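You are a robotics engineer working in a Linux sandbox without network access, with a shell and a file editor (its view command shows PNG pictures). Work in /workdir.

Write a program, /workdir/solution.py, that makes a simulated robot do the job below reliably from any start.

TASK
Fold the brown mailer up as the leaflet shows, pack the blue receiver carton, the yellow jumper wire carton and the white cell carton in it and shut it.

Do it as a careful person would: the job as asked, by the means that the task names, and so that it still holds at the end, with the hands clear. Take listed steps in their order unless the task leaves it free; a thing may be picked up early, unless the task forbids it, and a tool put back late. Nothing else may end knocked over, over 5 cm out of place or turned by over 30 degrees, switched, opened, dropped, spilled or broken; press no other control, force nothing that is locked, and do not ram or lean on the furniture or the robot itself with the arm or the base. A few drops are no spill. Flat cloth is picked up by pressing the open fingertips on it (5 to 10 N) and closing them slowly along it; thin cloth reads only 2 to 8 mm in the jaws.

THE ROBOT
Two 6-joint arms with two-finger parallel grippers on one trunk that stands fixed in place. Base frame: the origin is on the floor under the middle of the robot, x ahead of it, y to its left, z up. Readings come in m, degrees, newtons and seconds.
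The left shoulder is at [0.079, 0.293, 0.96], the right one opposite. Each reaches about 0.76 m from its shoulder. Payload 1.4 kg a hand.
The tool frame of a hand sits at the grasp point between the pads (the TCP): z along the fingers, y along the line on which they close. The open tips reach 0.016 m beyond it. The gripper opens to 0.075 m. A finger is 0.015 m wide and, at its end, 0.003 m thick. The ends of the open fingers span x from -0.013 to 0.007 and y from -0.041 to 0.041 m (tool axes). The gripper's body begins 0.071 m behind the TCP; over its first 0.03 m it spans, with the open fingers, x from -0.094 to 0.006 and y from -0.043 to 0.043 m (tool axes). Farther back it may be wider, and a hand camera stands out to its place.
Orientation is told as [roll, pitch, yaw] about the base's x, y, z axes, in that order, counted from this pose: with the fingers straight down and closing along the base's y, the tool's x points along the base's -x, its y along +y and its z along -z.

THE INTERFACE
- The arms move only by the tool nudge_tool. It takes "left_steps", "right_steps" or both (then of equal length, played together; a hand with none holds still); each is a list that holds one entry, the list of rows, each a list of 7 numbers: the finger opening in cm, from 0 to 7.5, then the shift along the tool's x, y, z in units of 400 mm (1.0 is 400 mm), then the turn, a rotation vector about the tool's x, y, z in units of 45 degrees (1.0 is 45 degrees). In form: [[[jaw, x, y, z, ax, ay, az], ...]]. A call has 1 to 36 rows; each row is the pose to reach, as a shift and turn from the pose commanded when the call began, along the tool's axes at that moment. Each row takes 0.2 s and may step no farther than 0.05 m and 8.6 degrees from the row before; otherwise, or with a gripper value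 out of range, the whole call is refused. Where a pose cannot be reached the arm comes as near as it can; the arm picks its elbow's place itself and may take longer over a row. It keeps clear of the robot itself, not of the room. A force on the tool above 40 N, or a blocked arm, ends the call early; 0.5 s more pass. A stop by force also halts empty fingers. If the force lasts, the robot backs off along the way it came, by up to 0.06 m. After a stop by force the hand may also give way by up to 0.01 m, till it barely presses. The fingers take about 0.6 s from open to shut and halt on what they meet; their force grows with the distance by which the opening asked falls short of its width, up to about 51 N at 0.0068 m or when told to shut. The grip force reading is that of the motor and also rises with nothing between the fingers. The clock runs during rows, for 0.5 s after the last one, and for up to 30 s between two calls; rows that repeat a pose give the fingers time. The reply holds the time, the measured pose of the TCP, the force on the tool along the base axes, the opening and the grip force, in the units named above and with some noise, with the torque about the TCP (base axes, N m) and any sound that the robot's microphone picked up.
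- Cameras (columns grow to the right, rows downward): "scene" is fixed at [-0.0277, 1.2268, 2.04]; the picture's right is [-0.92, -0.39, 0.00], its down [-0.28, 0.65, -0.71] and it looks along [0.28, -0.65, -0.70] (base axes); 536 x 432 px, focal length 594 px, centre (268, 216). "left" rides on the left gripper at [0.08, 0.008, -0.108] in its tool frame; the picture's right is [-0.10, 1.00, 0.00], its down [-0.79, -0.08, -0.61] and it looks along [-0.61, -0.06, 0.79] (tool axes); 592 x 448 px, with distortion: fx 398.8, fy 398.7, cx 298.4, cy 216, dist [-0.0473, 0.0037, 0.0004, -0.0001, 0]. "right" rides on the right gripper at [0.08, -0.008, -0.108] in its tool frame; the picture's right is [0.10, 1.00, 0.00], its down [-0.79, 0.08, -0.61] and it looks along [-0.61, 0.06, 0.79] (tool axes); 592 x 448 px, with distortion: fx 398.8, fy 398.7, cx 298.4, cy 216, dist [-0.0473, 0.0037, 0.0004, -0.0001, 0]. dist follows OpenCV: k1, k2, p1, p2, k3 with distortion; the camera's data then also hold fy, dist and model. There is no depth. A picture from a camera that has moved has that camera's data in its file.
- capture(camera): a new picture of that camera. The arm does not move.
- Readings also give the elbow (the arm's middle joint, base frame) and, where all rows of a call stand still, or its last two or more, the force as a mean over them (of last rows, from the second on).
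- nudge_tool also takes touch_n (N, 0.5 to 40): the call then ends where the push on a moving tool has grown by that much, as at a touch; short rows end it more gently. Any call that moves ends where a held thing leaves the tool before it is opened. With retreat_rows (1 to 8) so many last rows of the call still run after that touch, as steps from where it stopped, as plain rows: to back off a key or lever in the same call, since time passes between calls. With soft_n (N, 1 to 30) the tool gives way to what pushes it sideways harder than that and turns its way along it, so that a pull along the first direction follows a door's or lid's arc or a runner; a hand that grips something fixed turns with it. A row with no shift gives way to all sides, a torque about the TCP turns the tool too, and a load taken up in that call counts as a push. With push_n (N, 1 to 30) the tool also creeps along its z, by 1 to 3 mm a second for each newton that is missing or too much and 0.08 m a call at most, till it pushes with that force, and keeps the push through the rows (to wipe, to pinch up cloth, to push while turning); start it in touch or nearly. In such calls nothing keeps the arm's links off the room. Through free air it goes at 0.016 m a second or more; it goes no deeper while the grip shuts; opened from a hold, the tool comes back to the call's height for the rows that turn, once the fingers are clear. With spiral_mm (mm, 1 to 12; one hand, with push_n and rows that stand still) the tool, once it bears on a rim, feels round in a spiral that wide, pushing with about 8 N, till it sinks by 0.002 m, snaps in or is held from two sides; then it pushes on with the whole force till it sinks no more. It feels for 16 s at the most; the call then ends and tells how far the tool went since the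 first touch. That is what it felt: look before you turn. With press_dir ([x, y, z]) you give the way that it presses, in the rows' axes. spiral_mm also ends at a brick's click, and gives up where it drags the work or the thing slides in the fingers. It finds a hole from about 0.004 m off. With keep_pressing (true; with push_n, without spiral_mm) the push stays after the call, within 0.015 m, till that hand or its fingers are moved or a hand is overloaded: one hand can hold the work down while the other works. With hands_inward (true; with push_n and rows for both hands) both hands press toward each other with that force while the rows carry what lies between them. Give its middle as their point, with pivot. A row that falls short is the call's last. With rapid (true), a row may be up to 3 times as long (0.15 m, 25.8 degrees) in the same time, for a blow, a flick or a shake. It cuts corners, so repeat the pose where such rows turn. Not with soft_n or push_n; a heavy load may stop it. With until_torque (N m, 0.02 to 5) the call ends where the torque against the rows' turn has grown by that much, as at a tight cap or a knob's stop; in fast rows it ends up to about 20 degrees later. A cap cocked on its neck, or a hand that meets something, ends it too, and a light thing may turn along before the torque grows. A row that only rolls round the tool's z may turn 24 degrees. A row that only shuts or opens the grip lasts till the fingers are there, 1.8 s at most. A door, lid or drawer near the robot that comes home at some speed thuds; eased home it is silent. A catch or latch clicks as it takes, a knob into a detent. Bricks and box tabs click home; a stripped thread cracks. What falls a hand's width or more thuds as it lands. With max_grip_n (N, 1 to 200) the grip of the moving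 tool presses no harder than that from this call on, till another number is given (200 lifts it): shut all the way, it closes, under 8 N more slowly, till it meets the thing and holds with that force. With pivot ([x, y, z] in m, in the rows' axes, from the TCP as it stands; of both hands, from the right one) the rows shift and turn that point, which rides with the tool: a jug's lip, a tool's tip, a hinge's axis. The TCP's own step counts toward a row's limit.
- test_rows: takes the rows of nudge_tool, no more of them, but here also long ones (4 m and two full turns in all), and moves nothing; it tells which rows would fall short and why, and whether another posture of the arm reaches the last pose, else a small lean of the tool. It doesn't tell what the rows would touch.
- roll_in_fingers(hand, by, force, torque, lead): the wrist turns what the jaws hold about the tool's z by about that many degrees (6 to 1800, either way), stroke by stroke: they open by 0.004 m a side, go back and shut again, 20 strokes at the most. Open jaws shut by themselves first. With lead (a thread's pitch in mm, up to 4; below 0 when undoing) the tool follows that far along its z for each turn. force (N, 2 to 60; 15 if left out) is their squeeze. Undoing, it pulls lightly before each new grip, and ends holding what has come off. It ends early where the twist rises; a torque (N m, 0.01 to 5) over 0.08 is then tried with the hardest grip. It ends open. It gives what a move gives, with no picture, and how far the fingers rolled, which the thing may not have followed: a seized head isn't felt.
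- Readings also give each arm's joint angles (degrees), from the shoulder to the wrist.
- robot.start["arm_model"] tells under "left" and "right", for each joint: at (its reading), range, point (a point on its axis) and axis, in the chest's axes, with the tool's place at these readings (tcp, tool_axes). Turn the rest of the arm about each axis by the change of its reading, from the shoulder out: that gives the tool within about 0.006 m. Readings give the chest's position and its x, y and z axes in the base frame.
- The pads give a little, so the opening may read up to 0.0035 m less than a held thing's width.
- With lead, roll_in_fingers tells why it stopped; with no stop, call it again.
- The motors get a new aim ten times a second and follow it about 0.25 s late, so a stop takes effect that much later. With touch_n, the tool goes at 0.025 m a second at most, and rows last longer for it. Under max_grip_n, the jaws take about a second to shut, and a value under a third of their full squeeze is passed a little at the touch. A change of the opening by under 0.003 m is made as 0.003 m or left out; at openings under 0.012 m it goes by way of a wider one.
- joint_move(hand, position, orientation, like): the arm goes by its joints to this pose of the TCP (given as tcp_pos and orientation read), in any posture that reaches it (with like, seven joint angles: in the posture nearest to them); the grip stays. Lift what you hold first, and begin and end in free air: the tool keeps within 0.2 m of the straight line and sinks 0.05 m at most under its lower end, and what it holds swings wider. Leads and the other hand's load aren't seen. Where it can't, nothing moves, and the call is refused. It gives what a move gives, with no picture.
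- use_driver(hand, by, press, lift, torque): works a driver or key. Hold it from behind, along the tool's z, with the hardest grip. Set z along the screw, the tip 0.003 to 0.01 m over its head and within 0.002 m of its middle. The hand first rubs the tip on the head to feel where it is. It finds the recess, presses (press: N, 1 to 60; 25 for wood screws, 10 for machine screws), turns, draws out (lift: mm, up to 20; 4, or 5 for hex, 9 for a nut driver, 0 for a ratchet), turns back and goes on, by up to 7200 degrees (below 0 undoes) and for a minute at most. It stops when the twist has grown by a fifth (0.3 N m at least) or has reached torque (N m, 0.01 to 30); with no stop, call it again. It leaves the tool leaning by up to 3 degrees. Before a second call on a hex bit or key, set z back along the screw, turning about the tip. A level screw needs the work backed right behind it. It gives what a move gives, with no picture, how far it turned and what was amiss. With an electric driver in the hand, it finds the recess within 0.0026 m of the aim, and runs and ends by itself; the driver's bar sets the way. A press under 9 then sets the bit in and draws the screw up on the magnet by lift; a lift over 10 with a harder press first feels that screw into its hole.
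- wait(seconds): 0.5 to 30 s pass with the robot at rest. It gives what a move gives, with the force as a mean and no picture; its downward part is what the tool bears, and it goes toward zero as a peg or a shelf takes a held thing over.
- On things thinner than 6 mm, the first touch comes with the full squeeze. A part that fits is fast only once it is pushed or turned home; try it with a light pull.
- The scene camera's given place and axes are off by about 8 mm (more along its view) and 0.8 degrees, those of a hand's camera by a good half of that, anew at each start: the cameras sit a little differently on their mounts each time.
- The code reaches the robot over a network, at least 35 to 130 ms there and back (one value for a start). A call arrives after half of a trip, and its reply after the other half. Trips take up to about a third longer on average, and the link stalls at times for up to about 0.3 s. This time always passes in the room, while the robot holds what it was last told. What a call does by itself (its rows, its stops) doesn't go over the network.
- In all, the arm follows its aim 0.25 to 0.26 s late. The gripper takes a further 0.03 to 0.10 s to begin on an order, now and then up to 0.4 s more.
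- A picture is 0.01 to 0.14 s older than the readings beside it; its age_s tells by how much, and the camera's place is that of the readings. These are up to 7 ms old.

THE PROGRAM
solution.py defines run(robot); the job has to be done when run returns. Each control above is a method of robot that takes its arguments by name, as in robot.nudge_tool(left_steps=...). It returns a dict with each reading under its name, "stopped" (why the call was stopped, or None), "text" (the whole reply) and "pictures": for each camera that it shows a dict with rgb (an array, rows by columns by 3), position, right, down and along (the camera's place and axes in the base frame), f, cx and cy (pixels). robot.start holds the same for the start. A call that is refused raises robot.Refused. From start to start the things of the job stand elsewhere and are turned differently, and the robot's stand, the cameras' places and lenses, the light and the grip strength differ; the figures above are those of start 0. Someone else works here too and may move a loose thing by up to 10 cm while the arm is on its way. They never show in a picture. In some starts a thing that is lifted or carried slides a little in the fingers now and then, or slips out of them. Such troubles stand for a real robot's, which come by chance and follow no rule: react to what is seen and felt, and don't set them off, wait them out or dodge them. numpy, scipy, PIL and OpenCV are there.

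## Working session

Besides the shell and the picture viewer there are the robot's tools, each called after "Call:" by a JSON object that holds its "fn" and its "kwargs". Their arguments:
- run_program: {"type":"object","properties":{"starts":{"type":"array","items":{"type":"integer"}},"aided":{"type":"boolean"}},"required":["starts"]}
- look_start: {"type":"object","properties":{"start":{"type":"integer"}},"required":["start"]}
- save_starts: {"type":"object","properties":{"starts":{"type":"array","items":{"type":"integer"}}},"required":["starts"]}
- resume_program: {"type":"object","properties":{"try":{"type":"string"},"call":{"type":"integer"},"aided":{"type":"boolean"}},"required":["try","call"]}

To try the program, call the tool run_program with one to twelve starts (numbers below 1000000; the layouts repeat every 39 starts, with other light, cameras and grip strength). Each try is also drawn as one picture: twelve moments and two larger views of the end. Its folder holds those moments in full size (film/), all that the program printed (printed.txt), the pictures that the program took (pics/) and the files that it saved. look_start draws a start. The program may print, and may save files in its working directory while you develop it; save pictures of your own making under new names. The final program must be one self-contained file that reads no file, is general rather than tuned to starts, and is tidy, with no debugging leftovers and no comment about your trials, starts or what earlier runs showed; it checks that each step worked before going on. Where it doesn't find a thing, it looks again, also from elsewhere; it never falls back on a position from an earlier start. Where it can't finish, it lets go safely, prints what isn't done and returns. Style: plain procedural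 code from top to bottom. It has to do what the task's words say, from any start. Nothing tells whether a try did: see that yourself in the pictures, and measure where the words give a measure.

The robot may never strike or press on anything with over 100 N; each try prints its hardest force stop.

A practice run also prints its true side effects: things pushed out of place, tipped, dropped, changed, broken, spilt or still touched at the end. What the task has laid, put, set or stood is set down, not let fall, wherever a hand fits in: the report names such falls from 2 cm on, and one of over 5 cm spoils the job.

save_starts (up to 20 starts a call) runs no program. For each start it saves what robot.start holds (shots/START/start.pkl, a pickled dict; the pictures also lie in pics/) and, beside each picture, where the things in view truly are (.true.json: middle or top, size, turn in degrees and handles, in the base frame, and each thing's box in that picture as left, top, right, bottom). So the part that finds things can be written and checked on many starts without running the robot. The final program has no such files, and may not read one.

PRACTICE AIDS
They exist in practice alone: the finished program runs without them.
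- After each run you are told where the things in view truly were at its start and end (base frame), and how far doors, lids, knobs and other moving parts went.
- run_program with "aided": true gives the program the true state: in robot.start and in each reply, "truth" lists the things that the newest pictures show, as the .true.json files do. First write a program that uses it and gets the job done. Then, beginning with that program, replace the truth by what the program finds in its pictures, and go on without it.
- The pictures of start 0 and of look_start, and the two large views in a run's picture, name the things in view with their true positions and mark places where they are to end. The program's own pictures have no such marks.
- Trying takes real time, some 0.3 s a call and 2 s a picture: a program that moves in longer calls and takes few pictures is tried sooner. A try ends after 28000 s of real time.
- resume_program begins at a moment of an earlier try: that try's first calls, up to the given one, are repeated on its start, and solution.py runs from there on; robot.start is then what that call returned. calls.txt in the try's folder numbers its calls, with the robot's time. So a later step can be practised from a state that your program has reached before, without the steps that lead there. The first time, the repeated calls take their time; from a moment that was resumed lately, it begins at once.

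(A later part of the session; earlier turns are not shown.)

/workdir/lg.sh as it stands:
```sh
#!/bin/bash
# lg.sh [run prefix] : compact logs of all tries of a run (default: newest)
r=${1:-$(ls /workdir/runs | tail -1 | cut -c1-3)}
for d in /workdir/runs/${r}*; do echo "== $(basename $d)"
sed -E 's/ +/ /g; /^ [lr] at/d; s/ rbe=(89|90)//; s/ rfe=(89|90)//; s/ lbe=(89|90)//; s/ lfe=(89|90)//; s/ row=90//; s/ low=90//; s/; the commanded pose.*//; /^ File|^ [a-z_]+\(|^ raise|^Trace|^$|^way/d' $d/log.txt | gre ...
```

Call:
{"fn": "run_program", "kwargs": {"starts": [5,12,29,37], "aided": true}}

```text
start 5: the program ran to its end; ended at 731 s after 276 calls; force stops 1, the hardest at 40 N; side effects: none; picture: runs/093_start5/film.png
truly, at the start (base frame, m): brown mailer middle [0.434, -0.049, 0.741], turned 15.0 degrees; blue receiver carton middle [0.327, -0.236, 0.748], turned -110.0 degrees; brown mailer inside top [0.433, -0.045, 0.743], turned 15.0 degrees; yellow jumper wire carton middle [0.587, -0.237, 0.748], turned 64.0 degrees; white cell carton middle [0.493, -0.215, 0.749], turned -70.0 degrees; brown mailer left lid wing middle [0.291, 0.088, 0.741], turned to 0.0 degrees (shut 90.0, open 0.0); brown mailer left back ear middle [0.305, 0.003, 0.741], turned to 0.0 degrees (shut 90.0, open 0.0); brown mailer left front ear middle [0.348, -0.159, 0.741], turned to -0.0 degrees (shut 90.0, open 0.0); brown mailer lid middle [0.39, 0.115, 0.741], turned to -0.0 degrees (shut 90.0, open 0.0); brown mailer left outer wall middle [0.316, -0.081, 0.741], turned to -0.0 degrees (shut 90.0, open 0.0); brown mailer back wall middle [0.412, 0.034, 0.741], turned to -0.0 degrees (shut 90.0, open 0.0); brown mailer left wall top middle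 [0.282, -0.09, 0.741], turned to 0.0 degrees (shut 90.0, open 0.0); brown mailer left inner wall middle [0.249, -0.099, 0.741], turned to 0.0 degrees (shut 90.0, open 0.0); brown mailer tuck flap middle [0.37, 0.192, 0.741], turned to -0.0 degrees (shut 90.0, open 0.0); brown mailer front wall middle [0.456, -0.131, 0.741], turned to 0.0 degrees (shut 90.0, open 0.0); brown mailer right lid wing middle [0.489, 0.141, 0.741], turned to 0.0 degrees (shut 90.0, open 0.0)
truly, at the end (base frame, m): brown mailer middle [0.396, 0.16, 0.741], turned -115.0 degrees; blue receiver carton middle [0.327, -0.236, 0.748], turned -110.0 degrees; brown mailer inside top [0.399, 0.159, 0.743], turned -115.0 degrees; yellow jumper wire carton middle [0.587, -0.237, 0.748], turned 64.0 degrees; white cell carton middle [0.493, -0.215, 0.749], turned -70.0 degrees; brown mailer right lid wing middle [0.408, 0.042, 0.857], turned to 0.5 degrees (shut 90.0, open 0.0); brown mailer left front ear middle [0.39, 0.286, 0.771], turned to -0.9 degrees (shut 90.0, open 0.0); brown mailer right inner wall middle [0.315, -0.013, 0.742], turned to -0.0 degrees (shut 90.0, open 0.0); brown mailer right back ear middle [0.389, 0.07, 0.773], turned to 97.6 degrees (shut 90.0, open 0.0); brown mailer right wall top middle [0.329, 0.018, 0.742], turned to -0.0 degrees (shut 90.0, open 0.0); brown mailer tuck flap middle [0.456, 0.132, 0.937], turned to 0.8 degrees (shut 90.0, open 0.0); brown mailer left lid wing middle [0.495, 0.227, 0.857], turned to 0.1 degrees (shut 90.0, open 0.0); brown mailer right front ear middle [0.327, 0.095, 0.775], turned to 87.0 degrees (shut 90.0, open 0.0); brown mailer right outer wall middle [0.344, 0.05, 0.742], turned to 0.0 degrees (shut 90.0, open 0.0); brown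 mailer lid middle [0.451, 0.134, 0.857], turned to -0.3 degrees (shut 90.0, open 0.0); brown mailer left wall top middle [0.463, 0.303, 0.742], turned to -0.0 degrees (shut 90.0, open 0.0)
truly, parts that move: brown mailer left lid wing turns from 90 (shut) to 0 (open) degrees: 0 at the start, 0 to 0.2 on the way, 0.1 at the end; brown mailer left back ear turns from 90 (shut) to 0 (open) degrees: 0 at the start, -27.2 to 0.2 on the way, -10.4 at the end; brown mailer left front ear turns from 90 (shut) to 0 (open) degrees: -0 at the start, -6.6 to -0 on the way, -0.9 at the end; brown mailer lid turns from 90 (shut) to 0 (open) degrees: -0 at the start, -1.1 to 9.8 on the way, -0.3 at the end; brown mailer left outer wall turns from 90 (shut) to 0 (open) degrees: -0 at the start, -0 to 0.8 on the way, 0.5 at the end; brown mailer back wall turns from 90 (shut) to 0 (open) degrees: -0 at the start, -0 to 146.2 on the way, 86.2 at the end; brown mailer left wall top turns from 90 (shut) to 0 (open) degrees: 0 at the start, -0.1 to 0 on the way, -0 at the end; brown mailer left inner wall turns from 90 (shut) to 0 (open) degrees: 0 at the start, 0 to 0 on the way, -0 at the end

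start 12: the program ran to its end; ended at 1668 s after 769 calls; force stops 0; side effects: none; picture: runs/093_start12/film.png
truly, at the start (base frame, m): brown mailer middle [0.456, 0.081, 0.741], turned -66.0 degrees; blue receiver carton middle [0.471, -0.203, 0.748], turned 117.0 degrees; brown mailer inside top [0.46, 0.082, 0.743], turned -66.0 degrees; yellow jumper wire carton middle [0.624, -0.142, 0.748], turned -103.0 degrees; white cell carton middle [0.742, -0.035, 0.749], turned 88.0 degrees; brown mailer front wall middle [0.378, 0.046, 0.741], turned to 0.0 degrees (shut 90.0, open 0.0); brown mailer left front ear middle [0.334, 0.149, 0.741], turned to -0.0 degrees (shut 90.0, open 0.0); brown mailer left outer wall middle [0.407, 0.193, 0.741], turned to -0.0 degrees (shut 90.0, open 0.0); brown mailer right front ear middle [0.424, -0.055, 0.741], turned to -0.0 degrees (shut 90.0, open 0.0); brown mailer left wall top middle [0.393, 0.225, 0.741], turned to 0.0 degrees (shut 90.0, open 0.0); brown mailer left inner wall middle [0.379, 0.256, 0.741], turned to 0.0 degrees (shut 90.0, open 0.0); brown mailer right inner wall middle [0.533, -0.095, 0.741], turned to 0.0 degrees (shut 90.0, open 0.0); brown mailer right wall top middle [0.519, -0.064, 0.741], turned to 0.0 degrees (shut 90.0, open 0.0); brown mailer left back ear middle [0.488, 0.216, 0.741], turned to 0.0 degrees (shut 90.0, open 0.0); brown mailer right outer wall middle [0.505, -0.032, 0.741], turned to -0.0 degrees (shut 90.0, open 0.0); brown mailer back wall middle [0.534, 0.115, 0.741], turned to -0.0 degrees (shut 90.0, open 0.0)
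truly, at the end (base frame, m): brown mailer middle [0.438, 0.152, 0.741], turned -89.0 degrees; brown mailer left wall top middle [0.436, 0.239, 0.805], turned to 88.6 degrees (shut 90.0, open 0.0); brown mailer left outer wall middle [0.436, 0.243, 0.773], turned to 89.6 degrees (shut 90.0, open 0.0); brown mailer left lid wing middle [0.438, 0.23, 0.779], turned to 92.4 degrees (shut 90.0, open 0.0); brown mailer front wall middle [0.384, 0.15, 0.773], turned to 89.4 degrees (shut 90.0, open 0.0); brown mailer tuck flap middle [0.387, 0.15, 0.772], turned to 88.1 degrees (shut 90.0, open 0.0); brown mailer lid middle [0.439, 0.152, 0.802], turned to 91.5 degrees (shut 90.0, open 0.0); brown mailer back wall middle [0.492, 0.153, 0.773], turned to 91.0 degrees (shut 90.0, open 0.0); brown mailer right wall top middle [0.441, 0.064, 0.805], turned to 81.5 degrees (shut 90.0, open 0.0); wing nut middle [0.23, -0.702, 0.784], turned 180.0 degrees; brown mailer right inner wall middle [0.44, 0.068, 0.775], turned to 97.8 degrees (shut 90.0, open 0.0); brown mailer right outer wall middle [0.441, 0.061, 0.773], turned to 89.6 degrees (shut 90.0, open 0.0); top left desk drawer middle [0.101, -0.506, 0.618], slid to 0.0 (shut 0.0, open 0.33); steel parts dish middle [0.23, -0.72, 0.781], turned 180.0 degrees; nut middle [0.21, -0.74, 0.778], turned -140.0 degrees
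truly, parts that move: brown mailer front wall turns from 90 (shut) to 0 (open) degrees: 0 at the start, 0 to 136.8 on the way, 89.4 at the end; brown mailer left front ear turns from 90 (shut) to 0 (open) degrees: -0 at the start, -4.1 to 147.1 on the way, 89.5 at the end; brown mailer left outer wall turns from 90 (shut) to 0 (open) degrees: -0 at the start, -0.8 to 90.4 on the way, 89.6 at the end; brown mailer right front ear turns from 90 (shut) to 0 (open) degrees: -0 at the start, -4.1 to 150.1 on the way, 89.5 at the end; brown mailer left wall top turns from 90 (shut) to 0 (open) degrees: 0 at the start, 0 to 98.6 on the way, 88.6 at the end; brown mailer left inner wall turns from 90 (shut) to 0 (open) degrees: 0 at the start, 0 to 110.6 on the way, 90.7 at the end; brown mailer right inner wall turns from 90 (shut) to 0 (open) degrees: 0 at the start, 0 to 109.6 on the way, 97.8 at the end; brown mailer right wall top turns from 90 (shut) to 0 (open) degrees: 0 at the start, 0 to 99.1 on the way, 81.5 at the end

start 29: the program ran to its end; ended at 1301 s after 583 calls; force stops 0; side effects: none; picture: runs/093_start29/film.png
truly, at the start (base frame, m): brown mailer middle [0.444, 0.202, 0.741], turned 136.0 degrees; blue receiver carton middle [0.327, -0.177, 0.748], turned -70.0 degrees; brown mailer inside top [0.441, 0.199, 0.743], turned 136.0 degrees; yellow jumper wire carton middle [0.407, -0.099, 0.748], turned 5.0 degrees; white cell carton middle [0.527, -0.062, 0.749], turned -151.0 degrees; brown mailer right lid wing middle [0.253, 0.15, 0.741], turned to 0.0 degrees (shut 90.0, open 0.0); brown mailer right back ear middle [0.306, 0.218, 0.741], turned to 0.0 degrees (shut 90.0, open 0.0); brown mailer lid middle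 [0.327, 0.079, 0.741], turned to -0.0 degrees (shut 90.0, open 0.0); brown mailer back wall middle [0.385, 0.14, 0.741], turned to -0.0 degrees (shut 90.0, open 0.0); brown mailer tuck flap middle [0.272, 0.021, 0.741], turned to -0.0 degrees (shut 90.0, open 0.0); brown mailer right outer wall middle [0.356, 0.287, 0.741], turned to -0.0 degrees (shut 90.0, open 0.0); brown mailer right wall top middle [0.33, 0.311, 0.741], turned to 0.0 degrees (shut 90.0, open 0.0); brown mailer left lid wing middle [0.401, 0.008, 0.741], turned to 0.0 degrees (shut 90.0, open 0.0); brown mailer right inner wall middle [0.306, 0.334, 0.741], turned to 0.0 degrees (shut 90.0, open 0.0); brown mailer left back ear middle [0.467, 0.064, 0.741], turned to 0.0 degrees (shut 90.0, open 0.0); brown mailer right front ear middle [0.422, 0.34, 0.741], turned to -0.0 degrees (shut 90.0, open 0.0)
truly, at the end (base frame, m): brown mailer middle [0.416, 0.071, 0.741], turned -90.0 degrees; blue receiver carton middle [0.327, -0.177, 0.748], turned -70.0 degrees; brown mailer inside top [0.42, 0.071, 0.743], turned -90.0 degrees; yellow jumper wire carton middle [0.413, -0.15, 0.748], turned 2.0 degrees; white cell carton middle [0.539, -0.147, 0.749], turned -161.0 degrees; brown mailer left lid wing middle [0.471, 0.173, 0.857], turned to -0.7 degrees (shut 90.0, open 0.0); brown mailer left wall top middle [0.416, 0.158, 0.805], turned to 86.7 degrees (shut 90.0, open 0.0); brown mailer left front ear middle [0.385, 0.158, 0.772], turned to 89.5 degrees (shut 90.0, open 0.0); brown mailer left outer wall middle [0.416, 0.162, 0.773], turned to 89.6 degrees (shut 90.0, open 0.0); brown mailer left inner wall middle [0.416, 0.154, 0.774], turned to 92.6 degrees (shut 90.0, open 0.0); brown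 mailer tuck flap middle [0.472, 0.07, 0.937], turned to 0.4 degrees (shut 90.0, open 0.0); brown mailer right lid wing middle [0.47, -0.032, 0.857], turned to 0.9 degrees (shut 90.0, open 0.0); brown mailer lid middle [0.471, 0.07, 0.857], turned to -0.0 degrees (shut 90.0, open 0.0); brown mailer front wall middle [0.361, 0.071, 0.773], turned to 89.2 degrees (shut 90.0, open 0.0); brown mailer back wall middle [0.47, 0.07, 0.773], turned to 89.4 degrees (shut 90.0, open 0.0); brown mailer right wall top middle [0.415, -0.017, 0.805], turned to 81.8 degrees (shut 90.0, open 0.0)
truly, parts that move: brown mailer right lid wing turns from 90 (shut) to 0 (open) degrees: 0 at the start, -1 to 1.3 on the way, 0.9 at the end; brown mailer right back ear turns from 90 (shut) to 0 (open) degrees: 0 at the start, -36.8 to 163.1 on the way, 89.5 at the end; brown mailer lid turns from 90 (shut) to 0 (open) degrees: -0 at the start, -3.9 to 9.7 on the way, -0 at the end; brown mailer back wall turns from 90 (shut) to 0 (open) degrees: -0 at the start, -0.1 to 149 on the way, 89.4 at the end; brown mailer tuck flap turns from 90 (shut) to 0 (open) degrees: -0 at the start, -0 to 4 on the way, 0.4 at the end; brown mailer right outer wall turns from 90 (shut) to 0 (open) degrees: -0 at the start, -0.1 to 90.4 on the way, 89.6 at the end; brown mailer right wall top turns from 90 (shut) to 0 (open) degrees: 0 at the start, 0 to 98.3 on the way, 81.8 at the end; brown mailer left lid wing turns from 90 (shut) to 0 (open) degrees: 0 at the start, -0.8 to 0.2 on the way, -0.7 at the end

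start 37: the program ran to its end; ended at 1613 s after 750 calls; force stops 0; side effects: none; picture: runs/093_start37/film.png
truly, at the start (base frame, m): brown mailer middle [0.538, 0.155, 0.741], turned 36.0 degrees; blue receiver carton middle [0.428, -0.185, 0.748], turned 85.0 degrees; brown mailer inside top [0.536, 0.158, 0.743], turned 36.0 degrees; yellow jumper wire carton middle [0.359, -0.086, 0.748], turned 82.0 degrees; white cell carton middle [0.568, -0.068, 0.749], turned -105.0 degrees; brown mailer left lid wing middle [0.355, 0.23, 0.741], turned to 0.0 degrees (shut 90.0, open 0.0); brown mailer left back ear middle [0.399, 0.157, 0.741], turned to 0.0 degrees (shut 90.0, open 0.0); brown mailer left inner wall middle [0.384, 0.041, 0.741], turned to 0.0 degrees (shut 90.0, open 0.0); brown mailer left wall top middle [0.411, 0.061, 0.741], turned to 0.0 degrees (shut 90.0, open 0.0); brown mailer left outer wall middle [0.439, 0.082, 0.741], turned to -0.0 degrees (shut 90.0, open 0.0); brown mailer lid middle [0.438, 0.291, 0.741], turned to 0.0 degrees (shut 90.0, open 0.0); brown mailer back wall middle [0.487, 0.224, 0.741], turned to -0.0 degrees (shut 90.0, open 0.0); brown mailer tuck flap middle [0.39, 0.356, 0.741], turned to -0.0 degrees (shut 90.0, open 0.0); brown mailer left front ear middle [0.498, 0.021, 0.741], turned to -0.0 degrees (shut 90.0, open 0.0); brown mailer right lid wing middle [0.52, 0.352, 0.741], turned to 0.0 degrees (shut 90.0, open 0.0); brown mailer front wall middle [0.589, 0.086, 0.741], turned to 0.0 degrees (shut 90.0, open 0.0)
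truly, at the end (base frame, m): brown mailer middle [0.438, 0.148, 0.741], turned -87.0 degrees; brown mailer left wall top middle [0.434, 0.236, 0.805], turned to 88.3 degrees (shut 90.0, open 0.0); brown mailer left outer wall middle [0.434, 0.239, 0.773], turned to 89.6 degrees (shut 90.0, open 0.0); brown mailer left lid wing middle [0.436, 0.228, 0.779], turned to 91.1 degrees (shut 90.0, open 0.0); brown mailer front wall middle [0.384, 0.146, 0.773], turned to 89.4 degrees (shut 90.0, open 0.0); brown mailer tuck flap middle [0.387, 0.146, 0.772], turned to 88.1 degrees (shut 90.0, open 0.0); brown mailer lid middle [0.439, 0.149, 0.802], turned to 91.4 degrees (shut 90.0, open 0.0); steel parts dish middle [0.18, -0.67, 0.781], turned 180.0 degrees; brown mailer back wall middle [0.492, 0.151, 0.773], turned to 91.0 degrees (shut 90.0, open 0.0); brown mailer right wall top middle [0.442, 0.061, 0.805], turned to 80.2 degrees (shut 90.0, open 0.0); brown mailer right inner wall middle [0.442, 0.065, 0.775], turned to 99.1 degrees (shut 90.0, open 0.0); top left desk drawer middle [0.051, -0.456, 0.618], slid to 0.0 (shut 0.0, open 0.33); brown mailer right outer wall middle [0.442, 0.058, 0.773], turned to 89.6 degrees (shut 90.0, open 0.0)
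truly, parts that move: brown mailer left lid wing turns from 90 (shut) to 0 (open) degrees: 0 at the start, -1.2 to 154.8 on the way, 91.1 at the end; brown mailer left back ear turns from 90 (shut) to 0 (open) degrees: 0 at the start, -27.9 to 150 on the way, 89.5 at the end; brown mailer left inner wall turns from 90 (shut) to 0 (open) degrees: 0 at the start, -0.1 to 104.1 on the way, 91 at the end; brown mailer left wall top turns from 90 (shut) to 0 (open) degrees: 0 at the start, -0.1 to 99.4 on the way, 88.3 at the end; brown mailer left outer wall turns from 90 (shut) to 0 (open) degrees: -0 at the start, -0 to 90.4 on the way, 89.6 at the end; brown mailer lid turns from 90 (shut) to 0 (open) degrees: 0 at the start, -4.3 to 91.5 on the way, 91.4 at the end; brown mailer back wall turns from 90 (shut) to 0 (open) degrees: -0 at the start, -0.1 to 146.4 on the way, 91 at the end; brown mailer tuck flap turns from 90 (shut) to 0 (open) degrees: -0 at the start, -0 to 122.8 on the way, 88.1 at the end
```

```bash
cd /workdir && G='search|calibrated|absolute|fit|look|carton|HINDERED|AGAIN|Unfinished|Error|CK|fail|NOT FOUND|!' W=150 ./lg.sh 093_start5;  G='search|calibrated|absolute|fit|look|carton|HINDERED|AGAIN|Unfinished|Error|CK|fail|NOT FOUND|!' W=150 ./lg.sh 093_start29
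```

```text
== 093_start5
search 0.43054747581481934
calibrated 10 0.9103900214748242 3.615867761091515 [ 0.4378 -0.0481 0.2558]
absolute [3.8 1. ] -0.47
 carton blue 0.6
carton blue [ 0.328 -0.236 0.74 ] err [-1.2 -2.1] 0.5
 carton white 0.48
 carton yellow 0.57
carton yellow [ 0.587 -0.238 0.74 ] err [-1.9 -1. ] -0.5
 carton white 0.91
carton white [ 0.495 -0.215 0.74 ] err [-0.8 -0.8] -0.5
CK found 33
 fit 0.98
look r err [-0.9 2.6] 0.1 moved [ 5. -8.]
calibrated 18 1.1620492335010535 3.644052254578847 [0.4302 0.121 0.0175]
absolute [1.2 3.1] -0.12
CK placed 64
 fit 0.85
look l back=86/86 err [ 0.2 -2.2] -0.7 moved [ 1. -3.]
CK back 106
 fit 0.99
look r front=81/82 back=72/72 err [ 0.7 -0.1] 0.1 moved [1. 6.]
CK front 141
 fit 0.88
look l err [ 1.6 -4.5] -0.0 moved [ 0. -2.]
 fit 0.93
look r err [0.7 0.2] -0.0 moved [5. 5.]
 fit 0.97
look r back ear+=99/98 back=67/67 err [2. 0.] 0.2 moved [2. 0.]
 fit 0.94
look r front ear+=85/87 back ear+=98/98 back=67/67 err [ 3.5 -0.2] -0.2 moved [2. 0.]
CK ears+ 219
 fit 0.93
look r back=82/82 err [ 2.3 -0.5] 0.5 moved [-0. 1.]
AGAIN right_back_wall
 fit 0.94
look r back=83/83 err [ 1.3 -0.2] 0.0 moved [-1. 0.]
AGAIN right_back_wall
 ! 242 stopped in row 4 (right hand): the force on the tool passed its limit at 40 N (the readings are from after the stop)
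HINDERED right_back_wall stopped in row 4 (right hand): the force on the tool passed its limit at 40 N (the readings are from after the stop)
 fit 0.93
look r back=86/86 err [2.5 1.8] 0.4 moved [-43. 4.]
HINDERED lift_side a pose was out of reach
 fit 0.92
look r outer+=-0/0 err [2.8 1.6] 0.1 moved [ 0. -0.]
AGAIN lift_side
HINDERED lift_side a pose was out of reach
 fit 0.93
look r outer+=0/0 err [2.6 2. ] 0.4 moved [-0. 0.]
AGAIN lift_side
HINDERED lift_side a pose was out of reach
 fit 0.93
look r outer+=0/0 err [2.9 1.4] 0.1 moved [ 0. -1.]
AGAIN lift_side
<run_path>.Unfinished: the mailer's panel 'outer+' doesn't stay folded
fail lfe=-1 rbe=98 rfe=87 tf=1 | [0.396, 0.16, 0.741] -115.0 t0
== 093_start29
search 0.6673411130905151
calibrated 9 1.0276122294226473 4.7356370402787675 [0.4474 0.2038 2.4023]
absolute [3.2 1.8] 1.46
 carton blue 0.85
carton blue [ 0.326 -0.18 0.74 ] err [-13.7 -2.2] 0.5
 carton yellow 0.84
carton yellow [ 0.403 -0.102 0.74 ] err [-14.4 -3.7] 0.5
 carton white 0.43
 carton white 0.9
carton white [ 0.524 -0.064 0.74 ] err [-12.5 -6.3] -0.5
CK found 35
 carton yellow 0.84
carton yellow [ 0.423 -0.147 0.74 ] err [-13.9 -2.7] 0.5
 carton white 0.91
carton white [ 0.537 -0.149 0.74 ] err [-13.8 -6. ] 0.5
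 fit 0.96
look r err [-2.4 0.1] 0.3 moved [ 1. -4.]
 fit 0.99
look r err [-2.5 0.7] -0.6 moved [ 5. -2.]
 fit 0.97
look r err [-2.2 0.9] -0.3 moved [ 6. -1.]
 fit 0.98
look r err [-1.3 0.5] -0.1 moved [ 2. -0.]
 fit 0.98
look r err [-7.9 -0.9] -0.4 moved [-0. -2.]
calibrated 17 1.1044952452328285 5.814725207438002 [0.4129 0.1281 0.0162]
absolute [2.5 0.2] 0.53
CK placed 126
 fit 0.92
look l back=88/89 err [0.9 0.9] 0.0 moved [ 2. -0.]
CK back 168
 fit 0.94
look r front=82/83 back=74/74 err [-1.3 -0.3] 0.2 moved [2. 2.]
CK front 202
 fit 0.98
look l err [2.7 1.8] 0.4 moved [ 2. -4.]
 fit 0.92
look r err [-0.4 1.3] 0.5 moved [-0. -1.]
 fit 0.88
look r back ear+=93/98 back=66/69 err [-0.8 2.3] 0.4 moved [1. 1.]
 fit 0.92
look r front ear+=88/91 back ear+=98/98 back=69/69 err [0.4 1.4] 0.0 moved [ 2. -1.]
CK ears+ 280
 fit 0.9
look r back=88/89 err [0.8 1.5] 1.0 moved [-1. 1.]
 fit 0.95
look r outer+=39/84 err [0.8 1.2] 0.6 moved [1. 1.]
CK lifted+ 303
CK astride+ 329
 ! 336 heard: click, click
 fit 0.93
look r inner+=96/98 top+=84/82 outer+=90/90 err [0.4 0.8] 0.2 moved [-5. -3.]
CK right 343
 fit 0.9
look l err [2.2 0.9] 0.3 moved [-0. 2.]
 fit 0.9
look l back ear-=94/91 back=89/88 err [1.4 0.3] 0.2 moved [ 2. -1.]
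 fit 0.89
look l front ear-=86/88 back ear-=93/91 back=89/89 err [3.4 0.9] 0.6 moved [3. 2.]
CK ears- 404
 fit 0.9
look l outer-=42/84 err [ 1.5 -0.1] -0.2 moved [-2. -1.]
CK lifted- 417
 ! 438 stopped in row 3 (left hand): the held thing left the tool
 ! 441 stopped (left hand): the held thing left the tool
CK astride- 446
 ! 453 heard: click, click
 fit 0.91
look l inner-=96/93 top-=84/87 outer-=90/90 err [3.2 0. ] 0.2 moved [1. 0.]
CK left 460
 fit 0.91
look l err [ 4.4 -0.9] 0.4 moved [ 3. -0.]
 carton yellow 0.51
carton yellow [ 0.428 -0.144 0.74 ] err [-1.7 1.4] 3.5
HINDERED pack the carton isn't in the hand
 fit 0.9
look l err [ 2.9 -2.7] -0.0 moved [-2. -2.]
HINDERED pack a pose was out of reach
 fit 0.9
look l err [ 3. -2.8] 0.2 moved [ 0. -0.]
HINDERED pack a pose was out of reach
 fit 0.9
look l err [ 2.7 -1.6] 0.3 moved [0. 1.]
HINDERED pack a pose was out of reach
 fit 0.9
look l err [ 3.8 -2.6] -0.1 moved [ 1. -1.]
HINDERED pack a pose was out of reach
 fit 0.9
look l err [ 2.5 -2.1] 0.1 moved [-1. 1.]
HINDERED pack a pose was out of reach
 fit 0.9
look l err [ 5.2 -2.7] -0.4 moved [ 3. -1.]
HINDERED pack a pose was out of reach
 fit 0.9
look l err [ 2.5 -2. ] 0.2 moved [-3. 1.]
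HINDERED pack a pose was out of reach
 fit 0.9
look l err [ 2.8 -2.5] -0.0 moved [ 0. -0.]
HINDERED pack a pose was out of reach
 fit 0.9
look l err [ 3. -1.3] 0.4 moved [0. 1.]
HINDERED pack a pose was out of reach
 fit 0.9
look l err [ 2.9 -2.5] -0.0 moved [-0. -1.]
HINDERED pack a pose was out of reach
 fit 0.9
look l err [ 3.1 -1.2] 0.3 moved [0. 1.]
HINDERED pack a pose was out of reach
 fit 0.9
look l err [ 2.9 -2.5] 0.0 moved [-0. -1.]
HINDERED pack a pose was out of reach
 fit 0.9
look l err [ 3.3 -1.2] 0.4 moved [0. 1.]
HINDERED pack a pose was out of reach
 fit 0.91
look l err [ 2.8 -2.6] 0.0 moved [-0. -1.]
HINDERED pack a pose was out of reach
 fit 0.9
look l err [ 3. -1.2] 0.4 moved [0. 1.]
HINDERED pack a pose was out of reach
 fit 0.9
look l err [ 2.9 -2.4] -0.0 moved [-0. -1.]
<run_path>.Unfinished: not packed: the blue carton, the yellow carton, the white carton
fail bw=89 fw=89 liw=93 llwg=-1 lwt=87 rlwg=1 rwt=82 | [0.416, 0.071, 0.741] -90.0 t0
```

```bash
cd /workdir && cat src/d_fold.py
```

```text
# ----------------------------------------------------------------- folding
# A bench frame stands on the table under the mailer with x ahead. Points on it are told as
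# (ahead, outward, up), outward being the side of the hand concerned.

OTHER = {"left": "right", "right": "left"}
SIGN = {"left": "-", "right": "+"}


def bench_of(box=None):
    box = world["box"] if box is None else box
    quarters = np.round(heading(box) / (np.pi / 2))
    return box @ frame(turn(-Z * quarters * np.pi / 2))


def mirror(hand):
    return np.diag([1.0, -SIDE[hand], 1.0])


def hand_at(hand, bench, point, lean=0.0, pitch=0.0, yaw=0.0, touch=(0, 0, 0)):
    """The pose that puts a point of the hand at a point of the bench, the wrist leaning outward."""
    axes = spin(X, -lean) @ spin(Z, yaw) @ spin(Y, pitch) @ DOWN
    flip = mirror(hand)
    return bench @ frame(flip @ axes @ flip, flip @ (np.asarray(point, float) - axes @ touch))


def push(hand, bench, inward=0.0, down=0.0):
    return bench[:3, :3] @ mirror(hand) @ (0, -inward, -down)


def backed_off(pose, distance):
    return pose @ frame(origin=(0, 0, -distance))


def room_for(pose, jaw):
    """How far the hand's hull in this pose stays from the mailer."""
    corners = hand_corners(jaw)
    points = place(pose, (corners[:, None] * 2 + corners).reshape(-1, 3) / 3)
    poses, rooms = panel_poses(world["box"], world["angles"]), []
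    for name, (_, _, _, outline) in PANELS.items():
        local = place(np.linalg.inv(poses[name]), points)
        rooms.append(np.linalg.norm(local - np.clip(local, (*outline.min(0), 0), (*outline.max(0), BOARD)), axis=1).min())
    return min(rooms)


def travel_round(hand, pose, jaw=None, rest=0):
    """Takes a hand to a pose, by a detour where the mailer stands in its way."""
    begin, opening = arms[hand]["goal"], arms[hand]["jaw"] if jaw is None else jaw
    x, y = world["box"][:2, 3]
    side = np.clip(y - SIDE[hand] * 0.23, -0.2, 0.4)
    near, far = (tool((x + ahead, side, TABLE + 0.13), 10 * SIDE[hand], pitch) for ahead, pitch in ((-0.07, -15), (0.13, -30)))
    over = [shifted(stop, max(0, TABLE + 0.27 - stop[2, 3]) * Z) for stop in (begin, pose)]
    enough, ways = min(0.025, room_for(pose, 0.075) - 0.002, room_for(begin, opening) - 0.002), []
    for stops in ([], [near], [far], [near, far], [far, near], over):
        if all(fits(hand, stop, 1) for stop in stops):
            q, path = arms[hand]["q"], []
            for stop in stops + [pose]:
                path += joint_path(hand, q, stop)
                q = solve(hand, stop, 0.5)
            ways.append((min(room_for(step, opening) for step in path), path))
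            if ways[-1][0] > enough:
                break
    log("way", hand, np.array([way[0] for way in ways])) if len(ways) > 1 else 0
    go(hand, *max(ways, key=lambda way: way[0])[1], speed=0.22, jaw=jaw, rest=rest)


def stand_by(*hands):
    """Takes hands to their sides of the mailer, from where their cameras see it."""
    for hand in hands:
        pose = hand_at(hand, flat_frame(*world["place"], 0), (-0.08, 0.2, 0.19), 12, -17, -45)
        if gap(arms[hand]["goal"], pose)[0] > 1e-4:
            travel_round(hand, pose, None if hand == "right" and world["carrying"] else 0.075, rest=2)


def withdraw():
    """Takes both hands off the work, the way their fingers point."""
    for hand in HANDS:
        synchronise(hand)
        pose, width = arms[hand]["goal"], world["reply"][hand + "_grip_width"]
        if pose[2, 3] < TABLE + 0.17 or room_for(pose, width) < 0.03:
            with suppress(Hindered):
                if not (hand == "right" and world["carrying"]):
                    go(hand, pose, jaw=min(0.075, width + 0.025 * (width > 0.001)), rest=2)
                go(hand, backed_off(shifted(pose, 0.01 * Z), 0.07), speed=0.08)
    world["holder"] = None


def look(hand, *panels):
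    """Finds the mailer anew, and the angles of these panels; where a hand doesn't see it, the other one looks."""
    if locate(hand, panels):
        return
    free_front()
    for looker in (OTHER[hand], hand):
        travel_round(OTHER[looker], park_pose(OTHER[looker]))
        stand_by(looker)
        if locate(looker, panels):
            return stand_by(*HANDS)
    raise Unfinished("the mailer is lost from sight")


def angle_of(panel):
    return world["angles"].get(panel, 0.0)


def work(hand, step, panels, least=0, done=None):
    """Does a step and looks at the panels that it moves, until the first of them is folded far enough."""
    done = done or (lambda: angle_of(panels[0]) >= least)
    for _ in range(3):
        if done():
            return
        try:
            step(hand)
            stand_by(hand)
        except Hindered as trouble:
            log("HINDERED", step.__name__, trouble)
            withdraw()
            stand_by(*HANDS)
        look(hand, *panels)
        if not done(): log("AGAIN", step.__name__)
    if not done():
        raise Unfinished(f"the mailer's panel '{panels[0]}' doesn't stay folded")


def on_arc(hinge, radius, angle, ahead=0.0, proud=0.004):
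    """A point just outside a panel that turns up about a crease which runs ahead."""
    cos, sin = np.cos(np.radians(angle)), np.sin(np.radians(angle))
    return ahead, hinge + radius * cos + proud * sin, BOARD / 2 + radius * sin - proud * cos


def hold_down(hand, bench, point, lean, pitch, high=0.08):
    """Presses the shut fingers on the card and leaves them there."""
    def at(height):
        return hand_at(hand, bench, (*point, height), lean, pitch)

    travel(hand, at(high), 0.0, rest=2)
    go(hand, at(0.015), rest=1)
    go(hand, at(0.005), (at(0.004), -16 * Z), speed=0.04, rest=2)


def let_go(hand, high=0.08):
    pose = arms[hand]["goal"]
    go(hand, pose, shifted(pose, 0.02 * Z), speed=0.05)
    go(hand, shifted(pose, high * Z))


def get_under(hand, bench, edge, jaw, squeeze):
    """Lifts a panel's cut edge by friction, then tips the outer finger under it."""
    first = np.degrees(np.arcsin(0.006 / jaw))

    def at(out, up, lean=first, pitch=0.0, yaw=-8.0):
        return hand_at(hand, bench, (0, edge + out, up), lean, pitch, yaw, (-0.005, jaw / 2, 0))

    travel(hand, at(0.010, 0.06), jaw, rest=2)
    go(hand, at(0.010, 0.01), rest=2)
    settle(hand)
    go(hand, at(0.008, 0.001), (at(0.006, 0), push(hand, bench, 0, 4)), speed=0.03, rest=1)
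    force = push(hand, bench, squeeze, 0)
    go(hand, (at(0, 0), push(hand, bench, 4, 4)), (at(0, 0), push(hand, bench, 7, 4)), (at(0, 0), force), speed=0.03, rest=1)
    go(hand, (at(-0.001, 0.018), force), speed=0.03, rest=1)
    go(hand, (at(-0.001, 0.018, first, -30), force), (at(-0.001, 0.018, 20, -30, 0), force),
       (at(-0.001, 0.018, 40, -30, 0), 0.7 * force), at(-0.014, 0.016, 50, -15, 0), speed=0.03, rest=1)


def across(hand, bench, angle):
    """The way in which a panel with a crease that runs ahead is pushed at this angle."""
    return push(hand, bench, np.sin(np.radians(angle)), -np.cos(np.radians(angle)))


def swing(hand, stages, force=2.0, limit=9.0):
    """Follows a panel through stages (pose, way to push, opening), with as much force as it takes to keep up."""
    for pose, along, jaw in stages:
        for _ in range(4):
            go(hand, (pose, force * along), speed=0.06, jaw=jaw, rest=1)
            lag = (pose - true_pose(hand))[:3, 3] @ along
            trace(hand, force, lag)
            levers = jacobian_at(hand, arms[hand]["q"])[:3].T @ along
            before, force = force, np.clip(force + 0.7 * lag / np.sum(levers ** 2 / STIFFNESS), 0, limit)
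            if lag < 0.007 or before == limit:
                break
    return force


# ----------------------------------------------------- front and back walls
# The blank is first turned until its lid points to the left.

PRESS_SPOTS = np.array([(x * side, y, 0) for side in (1, -1)
                        for x, y in ((0.11, -0.083), (0.125, 0), (0.11, 0.083), (0.105, 0.175), (0.19, 0))])
BLANK_MIDDLE = np.array([0.0, 0.05, 0.0])


def turning_path(blank, count=25):
    """Poses that turn the blank about its own middle while they take it to the work place."""
    angle = heading(blank) - 2 * np.pi * (heading(blank) > np.radians(150))
    begin, end = place(blank, BLANK_MIDDLE)[:2], world["place"] + BLANK_MIDDLE[:2]
    return [flat_frame(*(begin + share * (end - begin)), angle * (1 - share)) @ frame(origin=-BLANK_MIDDLE)
            for share in np.linspace(0, 1, count)]


def pressing_pose(hand, blank, spot, height):
    point = place(blank, spot)
    pitch = np.interp(point[0], (0.28, 0.34, 0.5, 0.6), (5, -12, -15, -35))
    return hand_at(hand, flat_frame(*point[:2], 0), (0, 0, height), 20, pitch)


def stroke(path, press=9.0):
    """Slides the flat blank along a path under the shut fingers of both hands."""
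    stages = path[0], path[len(path) // 2], path[-1]
    points = np.array([place(blank, PRESS_SPOTS) for blank in stages])
    usable = {hand: [i for i, spot in enumerate(PRESS_SPOTS) if points[:, i, 0].min() > world["near"] + 0.02
                     and all(fits(hand, pressing_pose(hand, blank, spot, 0.003)) for blank in stages)] for hand in HANDS}
    pairs = [(np.clip(points[:, i, 1] - points[:, j, 1], 0, 0.24).min() - 0.3 * np.abs(points[:, (i, j), 0] - 0.42).max(), i, j)
             for i in usable["left"] for j in usable["right"] if (points[:, i, 1] - points[:, j, 1]).min() > 0.14]
    if not pairs:
        return False
    spots = dict(zip(HANDS, PRESS_SPOTS[list(max(pairs)[1:])]))
    log("stroke", spots)

    def at(hand, blank, height=0.003):
        return pressing_pose(hand, blank, spots[hand], height)

    def drag(hand, a, b):
        step = (at(hand, b) - at(hand, a))[:3, 3]
        return at(hand, b), press * (0.6 * step / (np.linalg.norm(step) + 1e-4) - Z)

    for hand in HANDS:
        travel(hand, at(hand, path[0], 0.07), 0.0)
    move({hand: [at(hand, path[0], 0.015)] for hand in HANDS}, rest=1)
    move({hand: [at(hand, path[0], 0.004), (at(hand, path[0]), -press * Z)] for hand in HANDS}, 0.04, rest=2)
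    move({hand: [drag(hand, a, b) for a, b in zip(path, path[1:])] for hand in HANDS}, 0.3, rest=2)
    move({hand: [(at(hand, path[-1]), -2 * Z), at(hand, path[-1], 0.02), at(hand, path[-1], 0.07)] for hand in HANDS}, 0.08)
    world["box"] = path[-1]
    return True


def turn_blank():
    """One stroke toward the work place, as long a one as the hands can make."""
    first = turning_path(world["box"])
    turns = max(1, np.ceil(abs(wrap(heading(first[1]) - heading(first[0]))) * 24 / np.radians(48)))
    for count in (turns, turns + 1, 2 * turns + 1):
        if stroke(turning_path(world["box"], int(16 * count + 1))[:17]):
            break
    else:
        raise Unfinished("the hands can't slide the mailer to the work place")
    stand_by(*HANDS)
    look("right")


def blank_in_place():
    return np.linalg.norm(world["box"][:2, 3] - world["place"]) < 0.018 and abs(heading(world["box"])) < np.radians(9)


def wall_stage(hand, bench, angle, ahead, leans):
    """The shut fingers on the outside of the front or back wall."""
    pose = hand_at(hand, bench, on_arc(0.054, 0.05, angle, ahead), np.clip(115 - angle, *leans), -10)
    return pose, across(hand, bench, angle), 0.0


def place_blank():
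    """Makes room for the folding and brings the flat blank to the work place."""
    for _ in range(9):
        if blank_in_place():
            return
        try:
            clear_cartons()
            turn_blank()
        except Hindered as trouble:
            log("HINDERED place", trouble)
            withdraw()
            stand_by(*HANDS)
            look("right")
    raise Unfinished("the blank can't be slid to the work place")


def raise_back_wall(hand):
    """Swings lid and back wall up by the tuck's edge, then folds the wall well past upright and holds it there."""
    def edge(angle, out=0.0):
        return hand_at(hand, bench, on_arc(0.054, 0.213 + out, angle, 0, 0.0015), 48, -15, 0, (0, 0.0375, 0))

    def stage(angle):
        return wall_stage(hand, bench, angle, 0, (25, 65))

    if angle_of("back") < 6:
        place_blank()
    bench, begin = bench_of(), max(5.0, angle_of("back") - 6)
    hold_down("right", bench, (0, 0.035), 52, -10)
    if angle_of("back") < 6:
        get_under(hand, bench, 0.2815, 0.075, 5.5)
    else:
        travel(hand, edge(begin, 0.05))
    go(hand, *[edge(angle) for angle in np.linspace(begin, 115, 12)], speed=0.1, rest=3)
    mark("raised", hand)
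    go(hand, *[edge(angle) for angle in np.linspace(115, 44, 6)], edge(44, 0.04), speed=0.1)
    go(hand, hand_at(hand, bench, (0, 0.26, 0.09), 55, -12), jaw=0.0, rest=3)
    go(hand, backed_off(stage(42)[0], 0.1), stage(42)[0], speed=0.1)
    swing(hand, [stage(angle) for angle in (55, 70, 85, 100, 112, 124, 134, 142, 148, 152)], 1, 9)
    mark("over", hand)
    for _ in range(4):
        world["robot"].wait(seconds=30)
    go(hand, *[stage(angle)[0] for angle in np.linspace(135, 66, 8)], backed_off(stage(66)[0], 0.08), speed=0.08)
    world["angles"]["back"] = 80.0
    let_go("right", 0.05)
    go(hand, hand_at(hand, bench, (-0.02, 0.22, 0.12), 30, -10))
    stand_by("right")


def raise_front_wall(hand):
    """Tips the blank by its lid to get the fingers under the front wall, and folds that like the back wall."""
    def lid(angle, radius=0.195):
        return hand_at("left", bench, on_arc(0.054, radius, angle, 0, -0.004), 0, -10)

    def stage(angle):
        return wall_stage(hand, bench, angle, 0.04, (55, 62))

    def low(out, up):
        return hand_at(hand, bench, (0.04, out, up), 62, -10)

    bench = bench_of()
    travel(hand, low(0.15, 0.06), 0.0)
    travel_round("left", hand_at("left", bench, (0, 0.17, 0.27), 10, -20), 0.0)
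    go("left", lid(96, 0.26), lid(96))
    go("left", *[lid(angle) for angle in np.linspace(96, 52, 10)], speed=0.08, rest=2)
    mark("tipped", "left")
    go(hand, low(0.13, 0.012), low(0.102, 0.005), rest=1)
    settle(hand)
    go("left", *[lid(angle) for angle in np.linspace(52, 100, 10)], speed=0.08, rest=2)
    hold_down("left", bench, (-0.025, 0.012), 2, -26)
    swing(hand, [stage(angle) for angle in np.arange(15, 146, 10)], 4)
    mark("over", hand)
    world["robot"].wait(seconds=25)
    go(hand, *[stage(angle)[0] for angle in np.linspace(140, 66, 8)], backed_off(stage(66)[0], 0.05), speed=0.06)
    world["angles"]["front"] = 83.0
    stand_by(hand)
    let_go("left", 0.11)
```

```bash
cd /workdir && cat src/e_sides.py
```

```text
# --------------------------------------------------------------- the sides
# Here the lid points ahead.

HOLDS = {"right": ((0.435, 0.155, 0.066), (0.44, 0.15, 0.044)), "left": ((0.42, 0.10, 0.044), (0.44, 0.15, 0.044))}
ROLLED = {"front ear": 89.5, "back ear": 89.5, "outer": 89.6, "top": 84.0, "inner": 96.0}


def way_on(hand, bench, direction):
    return bench[:3, :3] @ mirror(hand) @ direction


def beside(hand, jaw=0.0):
    travel(hand, hand_at(hand, bench_of(), (0, 0.22, 0.12), 45, -15), jaw)


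def pinch(hand, pose, force=200):
    """Shuts the jaws and tells how thick the thing between them is."""
    move({hand: [pose]}, jaw=0.0, rest=5, max_grip_n=force)
    return world["reply"][hand + "_grip_width"]


def flap_stage(hand, bench, hinge, end, angle, radius, height, lean, pitch):
    """The shut fingers on the outside of a flap whose crease stands upright at the far (+1) or near (-1) end."""
    cos, sin = np.cos(np.radians(angle)), np.sin(np.radians(angle))
    proud = 0.0035 + 0.005 * abs(cos)
    point = end * (0.054 - radius * sin + proud * cos), hinge + radius * cos + proud * sin, height
    return hand_at(hand, bench, point, lean, pitch), way_on(hand, bench, (-end * cos, -sin, 0)), 0.0


def fold_flap(hand, stage, approach, top, hold=20):
    """Folds a flap well past square and holds it there, so that it springs back to about square."""
    go(hand, *approach, jaw=0.0, speed=0.12, rest=1)
    settle(hand)
    go(hand, stage(-10)[0], speed=0.08)
    swing(hand, [stage(angle) for angle in np.linspace(5, top, 12)], 1.5, 6)
    mark("flap", hand)
    world["robot"].wait(seconds=hold)
    go(hand, *[stage(angle)[0] for angle in np.linspace(top - 10, 62, 6)], backed_off(stage(62)[0], 0.07), speed=0.08)


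def fold_back_ear(hand):
    """Folds the back ear in from the side, under the wing."""
    def stage(angle):
        height = np.interp(angle, (0, 80), (0.02, 0.03))
        give = 0.001 if world["rolled"] else np.interp(angle, (-10, 25, 70, 120), (0.006, 0.003, 0.004, 0.009))
        return flap_stage(hand, shifted(bench, give * bench[:3, 0]), 0.0873, 1, angle,
                          np.interp(angle, (-35, -10), (0.045, 0.037)), height,
                          np.interp(angle, (0, 90), (60, 52)), np.interp(angle, (0, 50, 130), (-5, -15, -40)))

    bench = held_for(hand)
    beside(hand)
    fold_flap(hand, stage, [backed_off(stage(-35)[0], 0.07), stage(-35)[0]], 149 if world["rolled"] else 168)
    world["angles"]["back ear" + SIGN[hand]] = 92.0


def fold_front_ear(hand):
    def stage(angle):
        return flap_stage(hand, bench, 0.0873, -1, angle, 0.037, 0.036, 28, np.interp(angle, (-20, 20, 90, 140), (-22, -27, -20, -12)))

    bench = held_for(hand)
    travel(hand, hand_at(hand, bench, (-0.05, 0.17, 0.12), 30, -25), 0.0)
    fold_flap(hand, stage, [shifted(stage(-20)[0], 0.045 * Z), stage(-20)[0]], 147)
    world["angles"]["front ear" + SIGN[hand]] = 90.0


def right_back_wall(hand):
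    """Pushes the back wall upright from behind, under the wing."""
    def at(ahead, out=0.072):
        return hand_at(hand, bench, (ahead, out, 0.034), 66, 3, 0, (0.0065, 0, 0))

    bench = held_for(hand)
    beside(hand)
    go(hand, hand_at(hand, bench, (0.02, 0.19, 0.09), 50, -10), at(0.085, 0.16), at(0.085), jaw=0.0)
    go(hand, at(0.062), (at(0.055), way_on(hand, bench, (-2, 0, 0))), speed=0.03, rest=2)
    mark("upright", hand)
    go(hand, at(0.07), at(0.075, 0.10), speed=0.03)
    go(hand, at(0.075, 0.16), hand_at(hand, bench, (0.02, 0.20, 0.09), 30, -5))
    world["angles"]["back"] = 87.0


def roll_stage(hand, bench, outer, rolled, lean, jaw=None, outside=None):
    """The inner fingertip on the inner wall, which has rolled so far on the outer wall."""
    def toward(angle):
        return np.array([np.cos(np.radians(angle)), np.sin(np.radians(angle))])

    total = outer + rolled
    radius = np.interp(rolled, (100, 150), (0.042, 0.054))
    out, up = (np.array([0.0909, 0.0015]) + 0.063 * toward(outer) + 0.0067 * toward(outer + min(rolled, 90))
               + radius * toward(total) + 0.0025 * toward(total - 90))
    jaw = outside - out - 0.001 if jaw is None else jaw
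    ahead, pitch = (np.interp(total, (60, 150), ends) for ends in ((0, 0.02), (-25, -44)))
    pose = hand_at(hand, bench, (ahead, out, up), lean, pitch, 0, (0.004, -jaw / 2 - 0.001, 0))
    return pose, across(hand, bench, min(total, 185)), jaw


def palm_press(hand, bench, force, lean=0.0):
    """The pose astride a rolled wall in which the palm bears on its top, and the wrench for that."""
    pose = hand_at(hand, bench, (0.023, 0.087, 0.011), lean, -44)
    return pose, np.r_[-force * Z, np.cross(pose[:3, :3] @ (0.006, 0, -0.085), -force * Z)]


def lift_side(hand):
    """Swings a side wall up by its cut edge."""
    def lifted(angle, out=0.0):
        return hand_at(hand, bench, on_arc(0.0909, 0.116 + out, angle, 0, 0.0015), 48, -20, 0, (0, 0.02, 0))

    bench, begin = held_for(hand), angle_of("outer" + SIGN[hand])
    if begin < 10:
        get_under(hand, bench, 0.2203, 0.04, 7)
    else:
        travel(hand, lifted(10, 0.05), 0.04)
    go(hand, *[(lifted(a), across(hand, bench, a)) for a in np.linspace(10, 88, 12)], speed=0.08, rest=2)
    go(hand, *[lifted(a) for a in np.linspace(88, 35, 6)], lifted(35, 0.04), speed=0.1)
    world["angles"]["outer" + SIGN[hand]] = 60.0


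def roll_side(hand):
    """Rolls the inner wall down over the ears and pinches the two walls together."""
    def stage(*values):
        return roll_stage(hand, bench, *values)

    bench = held_for(hand)
    first = stage(30, 0, 55, 0)[0]
    travel(hand, shifted(backed_off(first, 0.06), 0.02 * Z), 0.0)
    go(hand, backed_off(first, 0.04), rest=1)
    go(hand, first, speed=0.08)
    force = swing(hand, [stage(45, 0, 55, 0), stage(60, 0, 48, 0), stage(75, 0, 40, 0), stage(90, 0, 35, 0),
                         stage(90, 15, 30, 0.015), stage(90, 30, 25, 0.02), stage(90, 45, 20, 0.03),
                         stage(90, 60, 15, 0.045), stage(90, 75, 8, 0.06)], 1, 6)
    mark("r75", hand)
    swing(hand, [stage(90, rolled, 0, None, outside) for rolled, outside in
                 ((90, 0.108), (105, 0.108), (120, 0.104), (135, 0.097), (150, 0.095), (155, 0.095))], force, 8)
    mark("r155", hand)
    astride = palm_press(hand, bench, 0)[0]
    for jaw in (0.027, 0.02, 0.013):
        go(hand, (shifted(astride, way_on(hand, bench, (0, 0.004 - jaw / 2, 0))), -2 * Z), jaw=jaw, rest=2)
    fine("j13")
    pinch(hand, astride)
    aside = (true_pose(hand) - astride)[:3, 3] @ bench[:3, 1]
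    world["box"] = shifted(world["box"], aside * bench[:3, 1])
    go(hand, palm_press(hand, bench_of(), 5), rest=1)
    fine("pinched")


def latch(hand):
    """Rolls a side wall and presses it down with the palm till its tabs click into their slots."""
    clicks = world["clicks"]
    roll_side(hand)
    checkpoint("astride" + SIGN[hand])
    free_front()
    bench = bench_of()
    for lean, press, squeeze in ((-5, 20, 10), (-7, 23, 14), (-2, 23, 5), (-5, 23, 8)):
        pinch(hand, palm_press(hand, bench, 0))
        fine("hard")
        go(hand, palm_press(hand, bench, press, lean), rest=2)
        fine("palm")
        pinch(hand, palm_press(hand, bench, press, lean), squeeze)
        fine("eased")
        if world["clicks"] > clicks:
            pinch(hand, palm_press(hand, bench, 18), 20)
            fine("home")
            world["rolled"].append(hand)
            world["angles"].update({name + SIGN[hand]: angle for name, angle in ROLLED.items()}, front=89.0, back=89.0)
            break
    astride = palm_press(hand, bench, 0)[0]
    go(hand, astride, rest=1)
    go(hand, shifted(astride, 0.005 * Z), jaw=0.03, rest=3)
    go(hand, backed_off(shifted(astride, 0.03 * Z), 0.05), hand_at(hand, bench, (-0.06, 0.13, 0.13), 5, -30), speed=0.12)


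def grip_front(hand, out):
    """Pinches the front wall, so far to the hand's side."""
    def at(rise):
        wall = world["box"] @ frame(spin(Z, 90)) @ frame(spin(Y, -2), (-0.054, 0, 0))
        return hand_at(hand, wall, (0, out + 0.4 * rise, 0.038 + rise), 0, -40, -90)

    travel(hand, at(0.075), 0.036)
    go(hand, at(0), speed=0.1, rest=1)
    settle(hand)
    world["holder"] = hand
    if not 0.0012 < pinch(hand, at(0), 30) < 0.006:
        raise Hindered("the front wall isn't between the fingers")


def hold_front(hand, x, y, out=0.044):
    """Takes the mailer by its front wall to a place, with its lid ahead, and holds it down there."""
    box, target = world["box"], flat_frame(x, y, -np.pi / 2)
    grip_front(hand, out)
    grip = np.linalg.inv(box) @ arms[hand]["goal"]
    shares = np.linspace(0, 1, 3 + int(gap(box, target)[1] / 10))
    path = [frame(blend(box, target, share)[:3, :3], blend(box, target, share ** 2)[:3, 3]) for share in shares]
    go(hand, *[shifted(stop @ grip, 0.004 * Z) for stop in path], speed=0.06, rest=1)
    settle(hand)
    go(hand, target @ grip, (target @ grip, -8 * Z), speed=0.03, rest=2)
    world.update(box=target, place=np.array([x, y]))


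def free_front():
    hand, world["holder"] = world["holder"], None
    if hand:
        pose = arms[hand]["goal"]
        go(hand, pose, rest=1)
        go(hand, pose, jaw=0.036, rest=2)
        go(hand, backed_off(shifted(pose, 0.03 * Z), 0.07), speed=0.12)
        stand_by(hand)


def stands_at(x, y, within, degrees):
    distance, angle = gap(world["box"], flat_frame(x, y, -np.pi / 2))
    return distance < within and angle < degrees


def held_for(hand):
    """Has the other hand hold the mailer where this hand's work is within reach; gives the bench frame."""
    x, y, out = HOLDS[hand][len(world["rolled"]) == 2]
    for _ in range(4):
        gripping = world["holder"] == OTHER[hand] and world["reply"][OTHER[hand] + "_grip_width"] > 0.0008
        if gripping and stands_at(x, y, 0.02, 7):
            return bench_of()
        if world["holder"]:
            free_front()
            look(hand)
        if gap(world["box"], flat_frame(x, y, -np.pi / 2))[1] > 30:
            travel_round("right", park_pose("right"))
            hold_front("left", x, y, 0.01)
            free_front()
            look("left")
        hold_front(OTHER[hand], x, y, out)
        stand_by(hand)
        look(hand)
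    raise Hindered("the mailer can't be brought to the work place")


def fold_side(hand):
    sign = SIGN[hand]
    work(hand, fold_back_ear, ("back ear" + sign, "back"), 68)
    work(hand, fold_front_ear, ("front ear" + sign, "back ear" + sign, "back"), 68)
    checkpoint("ears" + sign)
    work(hand, right_back_wall, ("back",), 84)
    work(hand, lift_side, ("outer" + sign,), 35)
    checkpoint("lifted" + sign)
    work(hand, latch, ("inner" + sign, "top" + sign, "outer" + sign), done=lambda: hand in world["rolled"])
```

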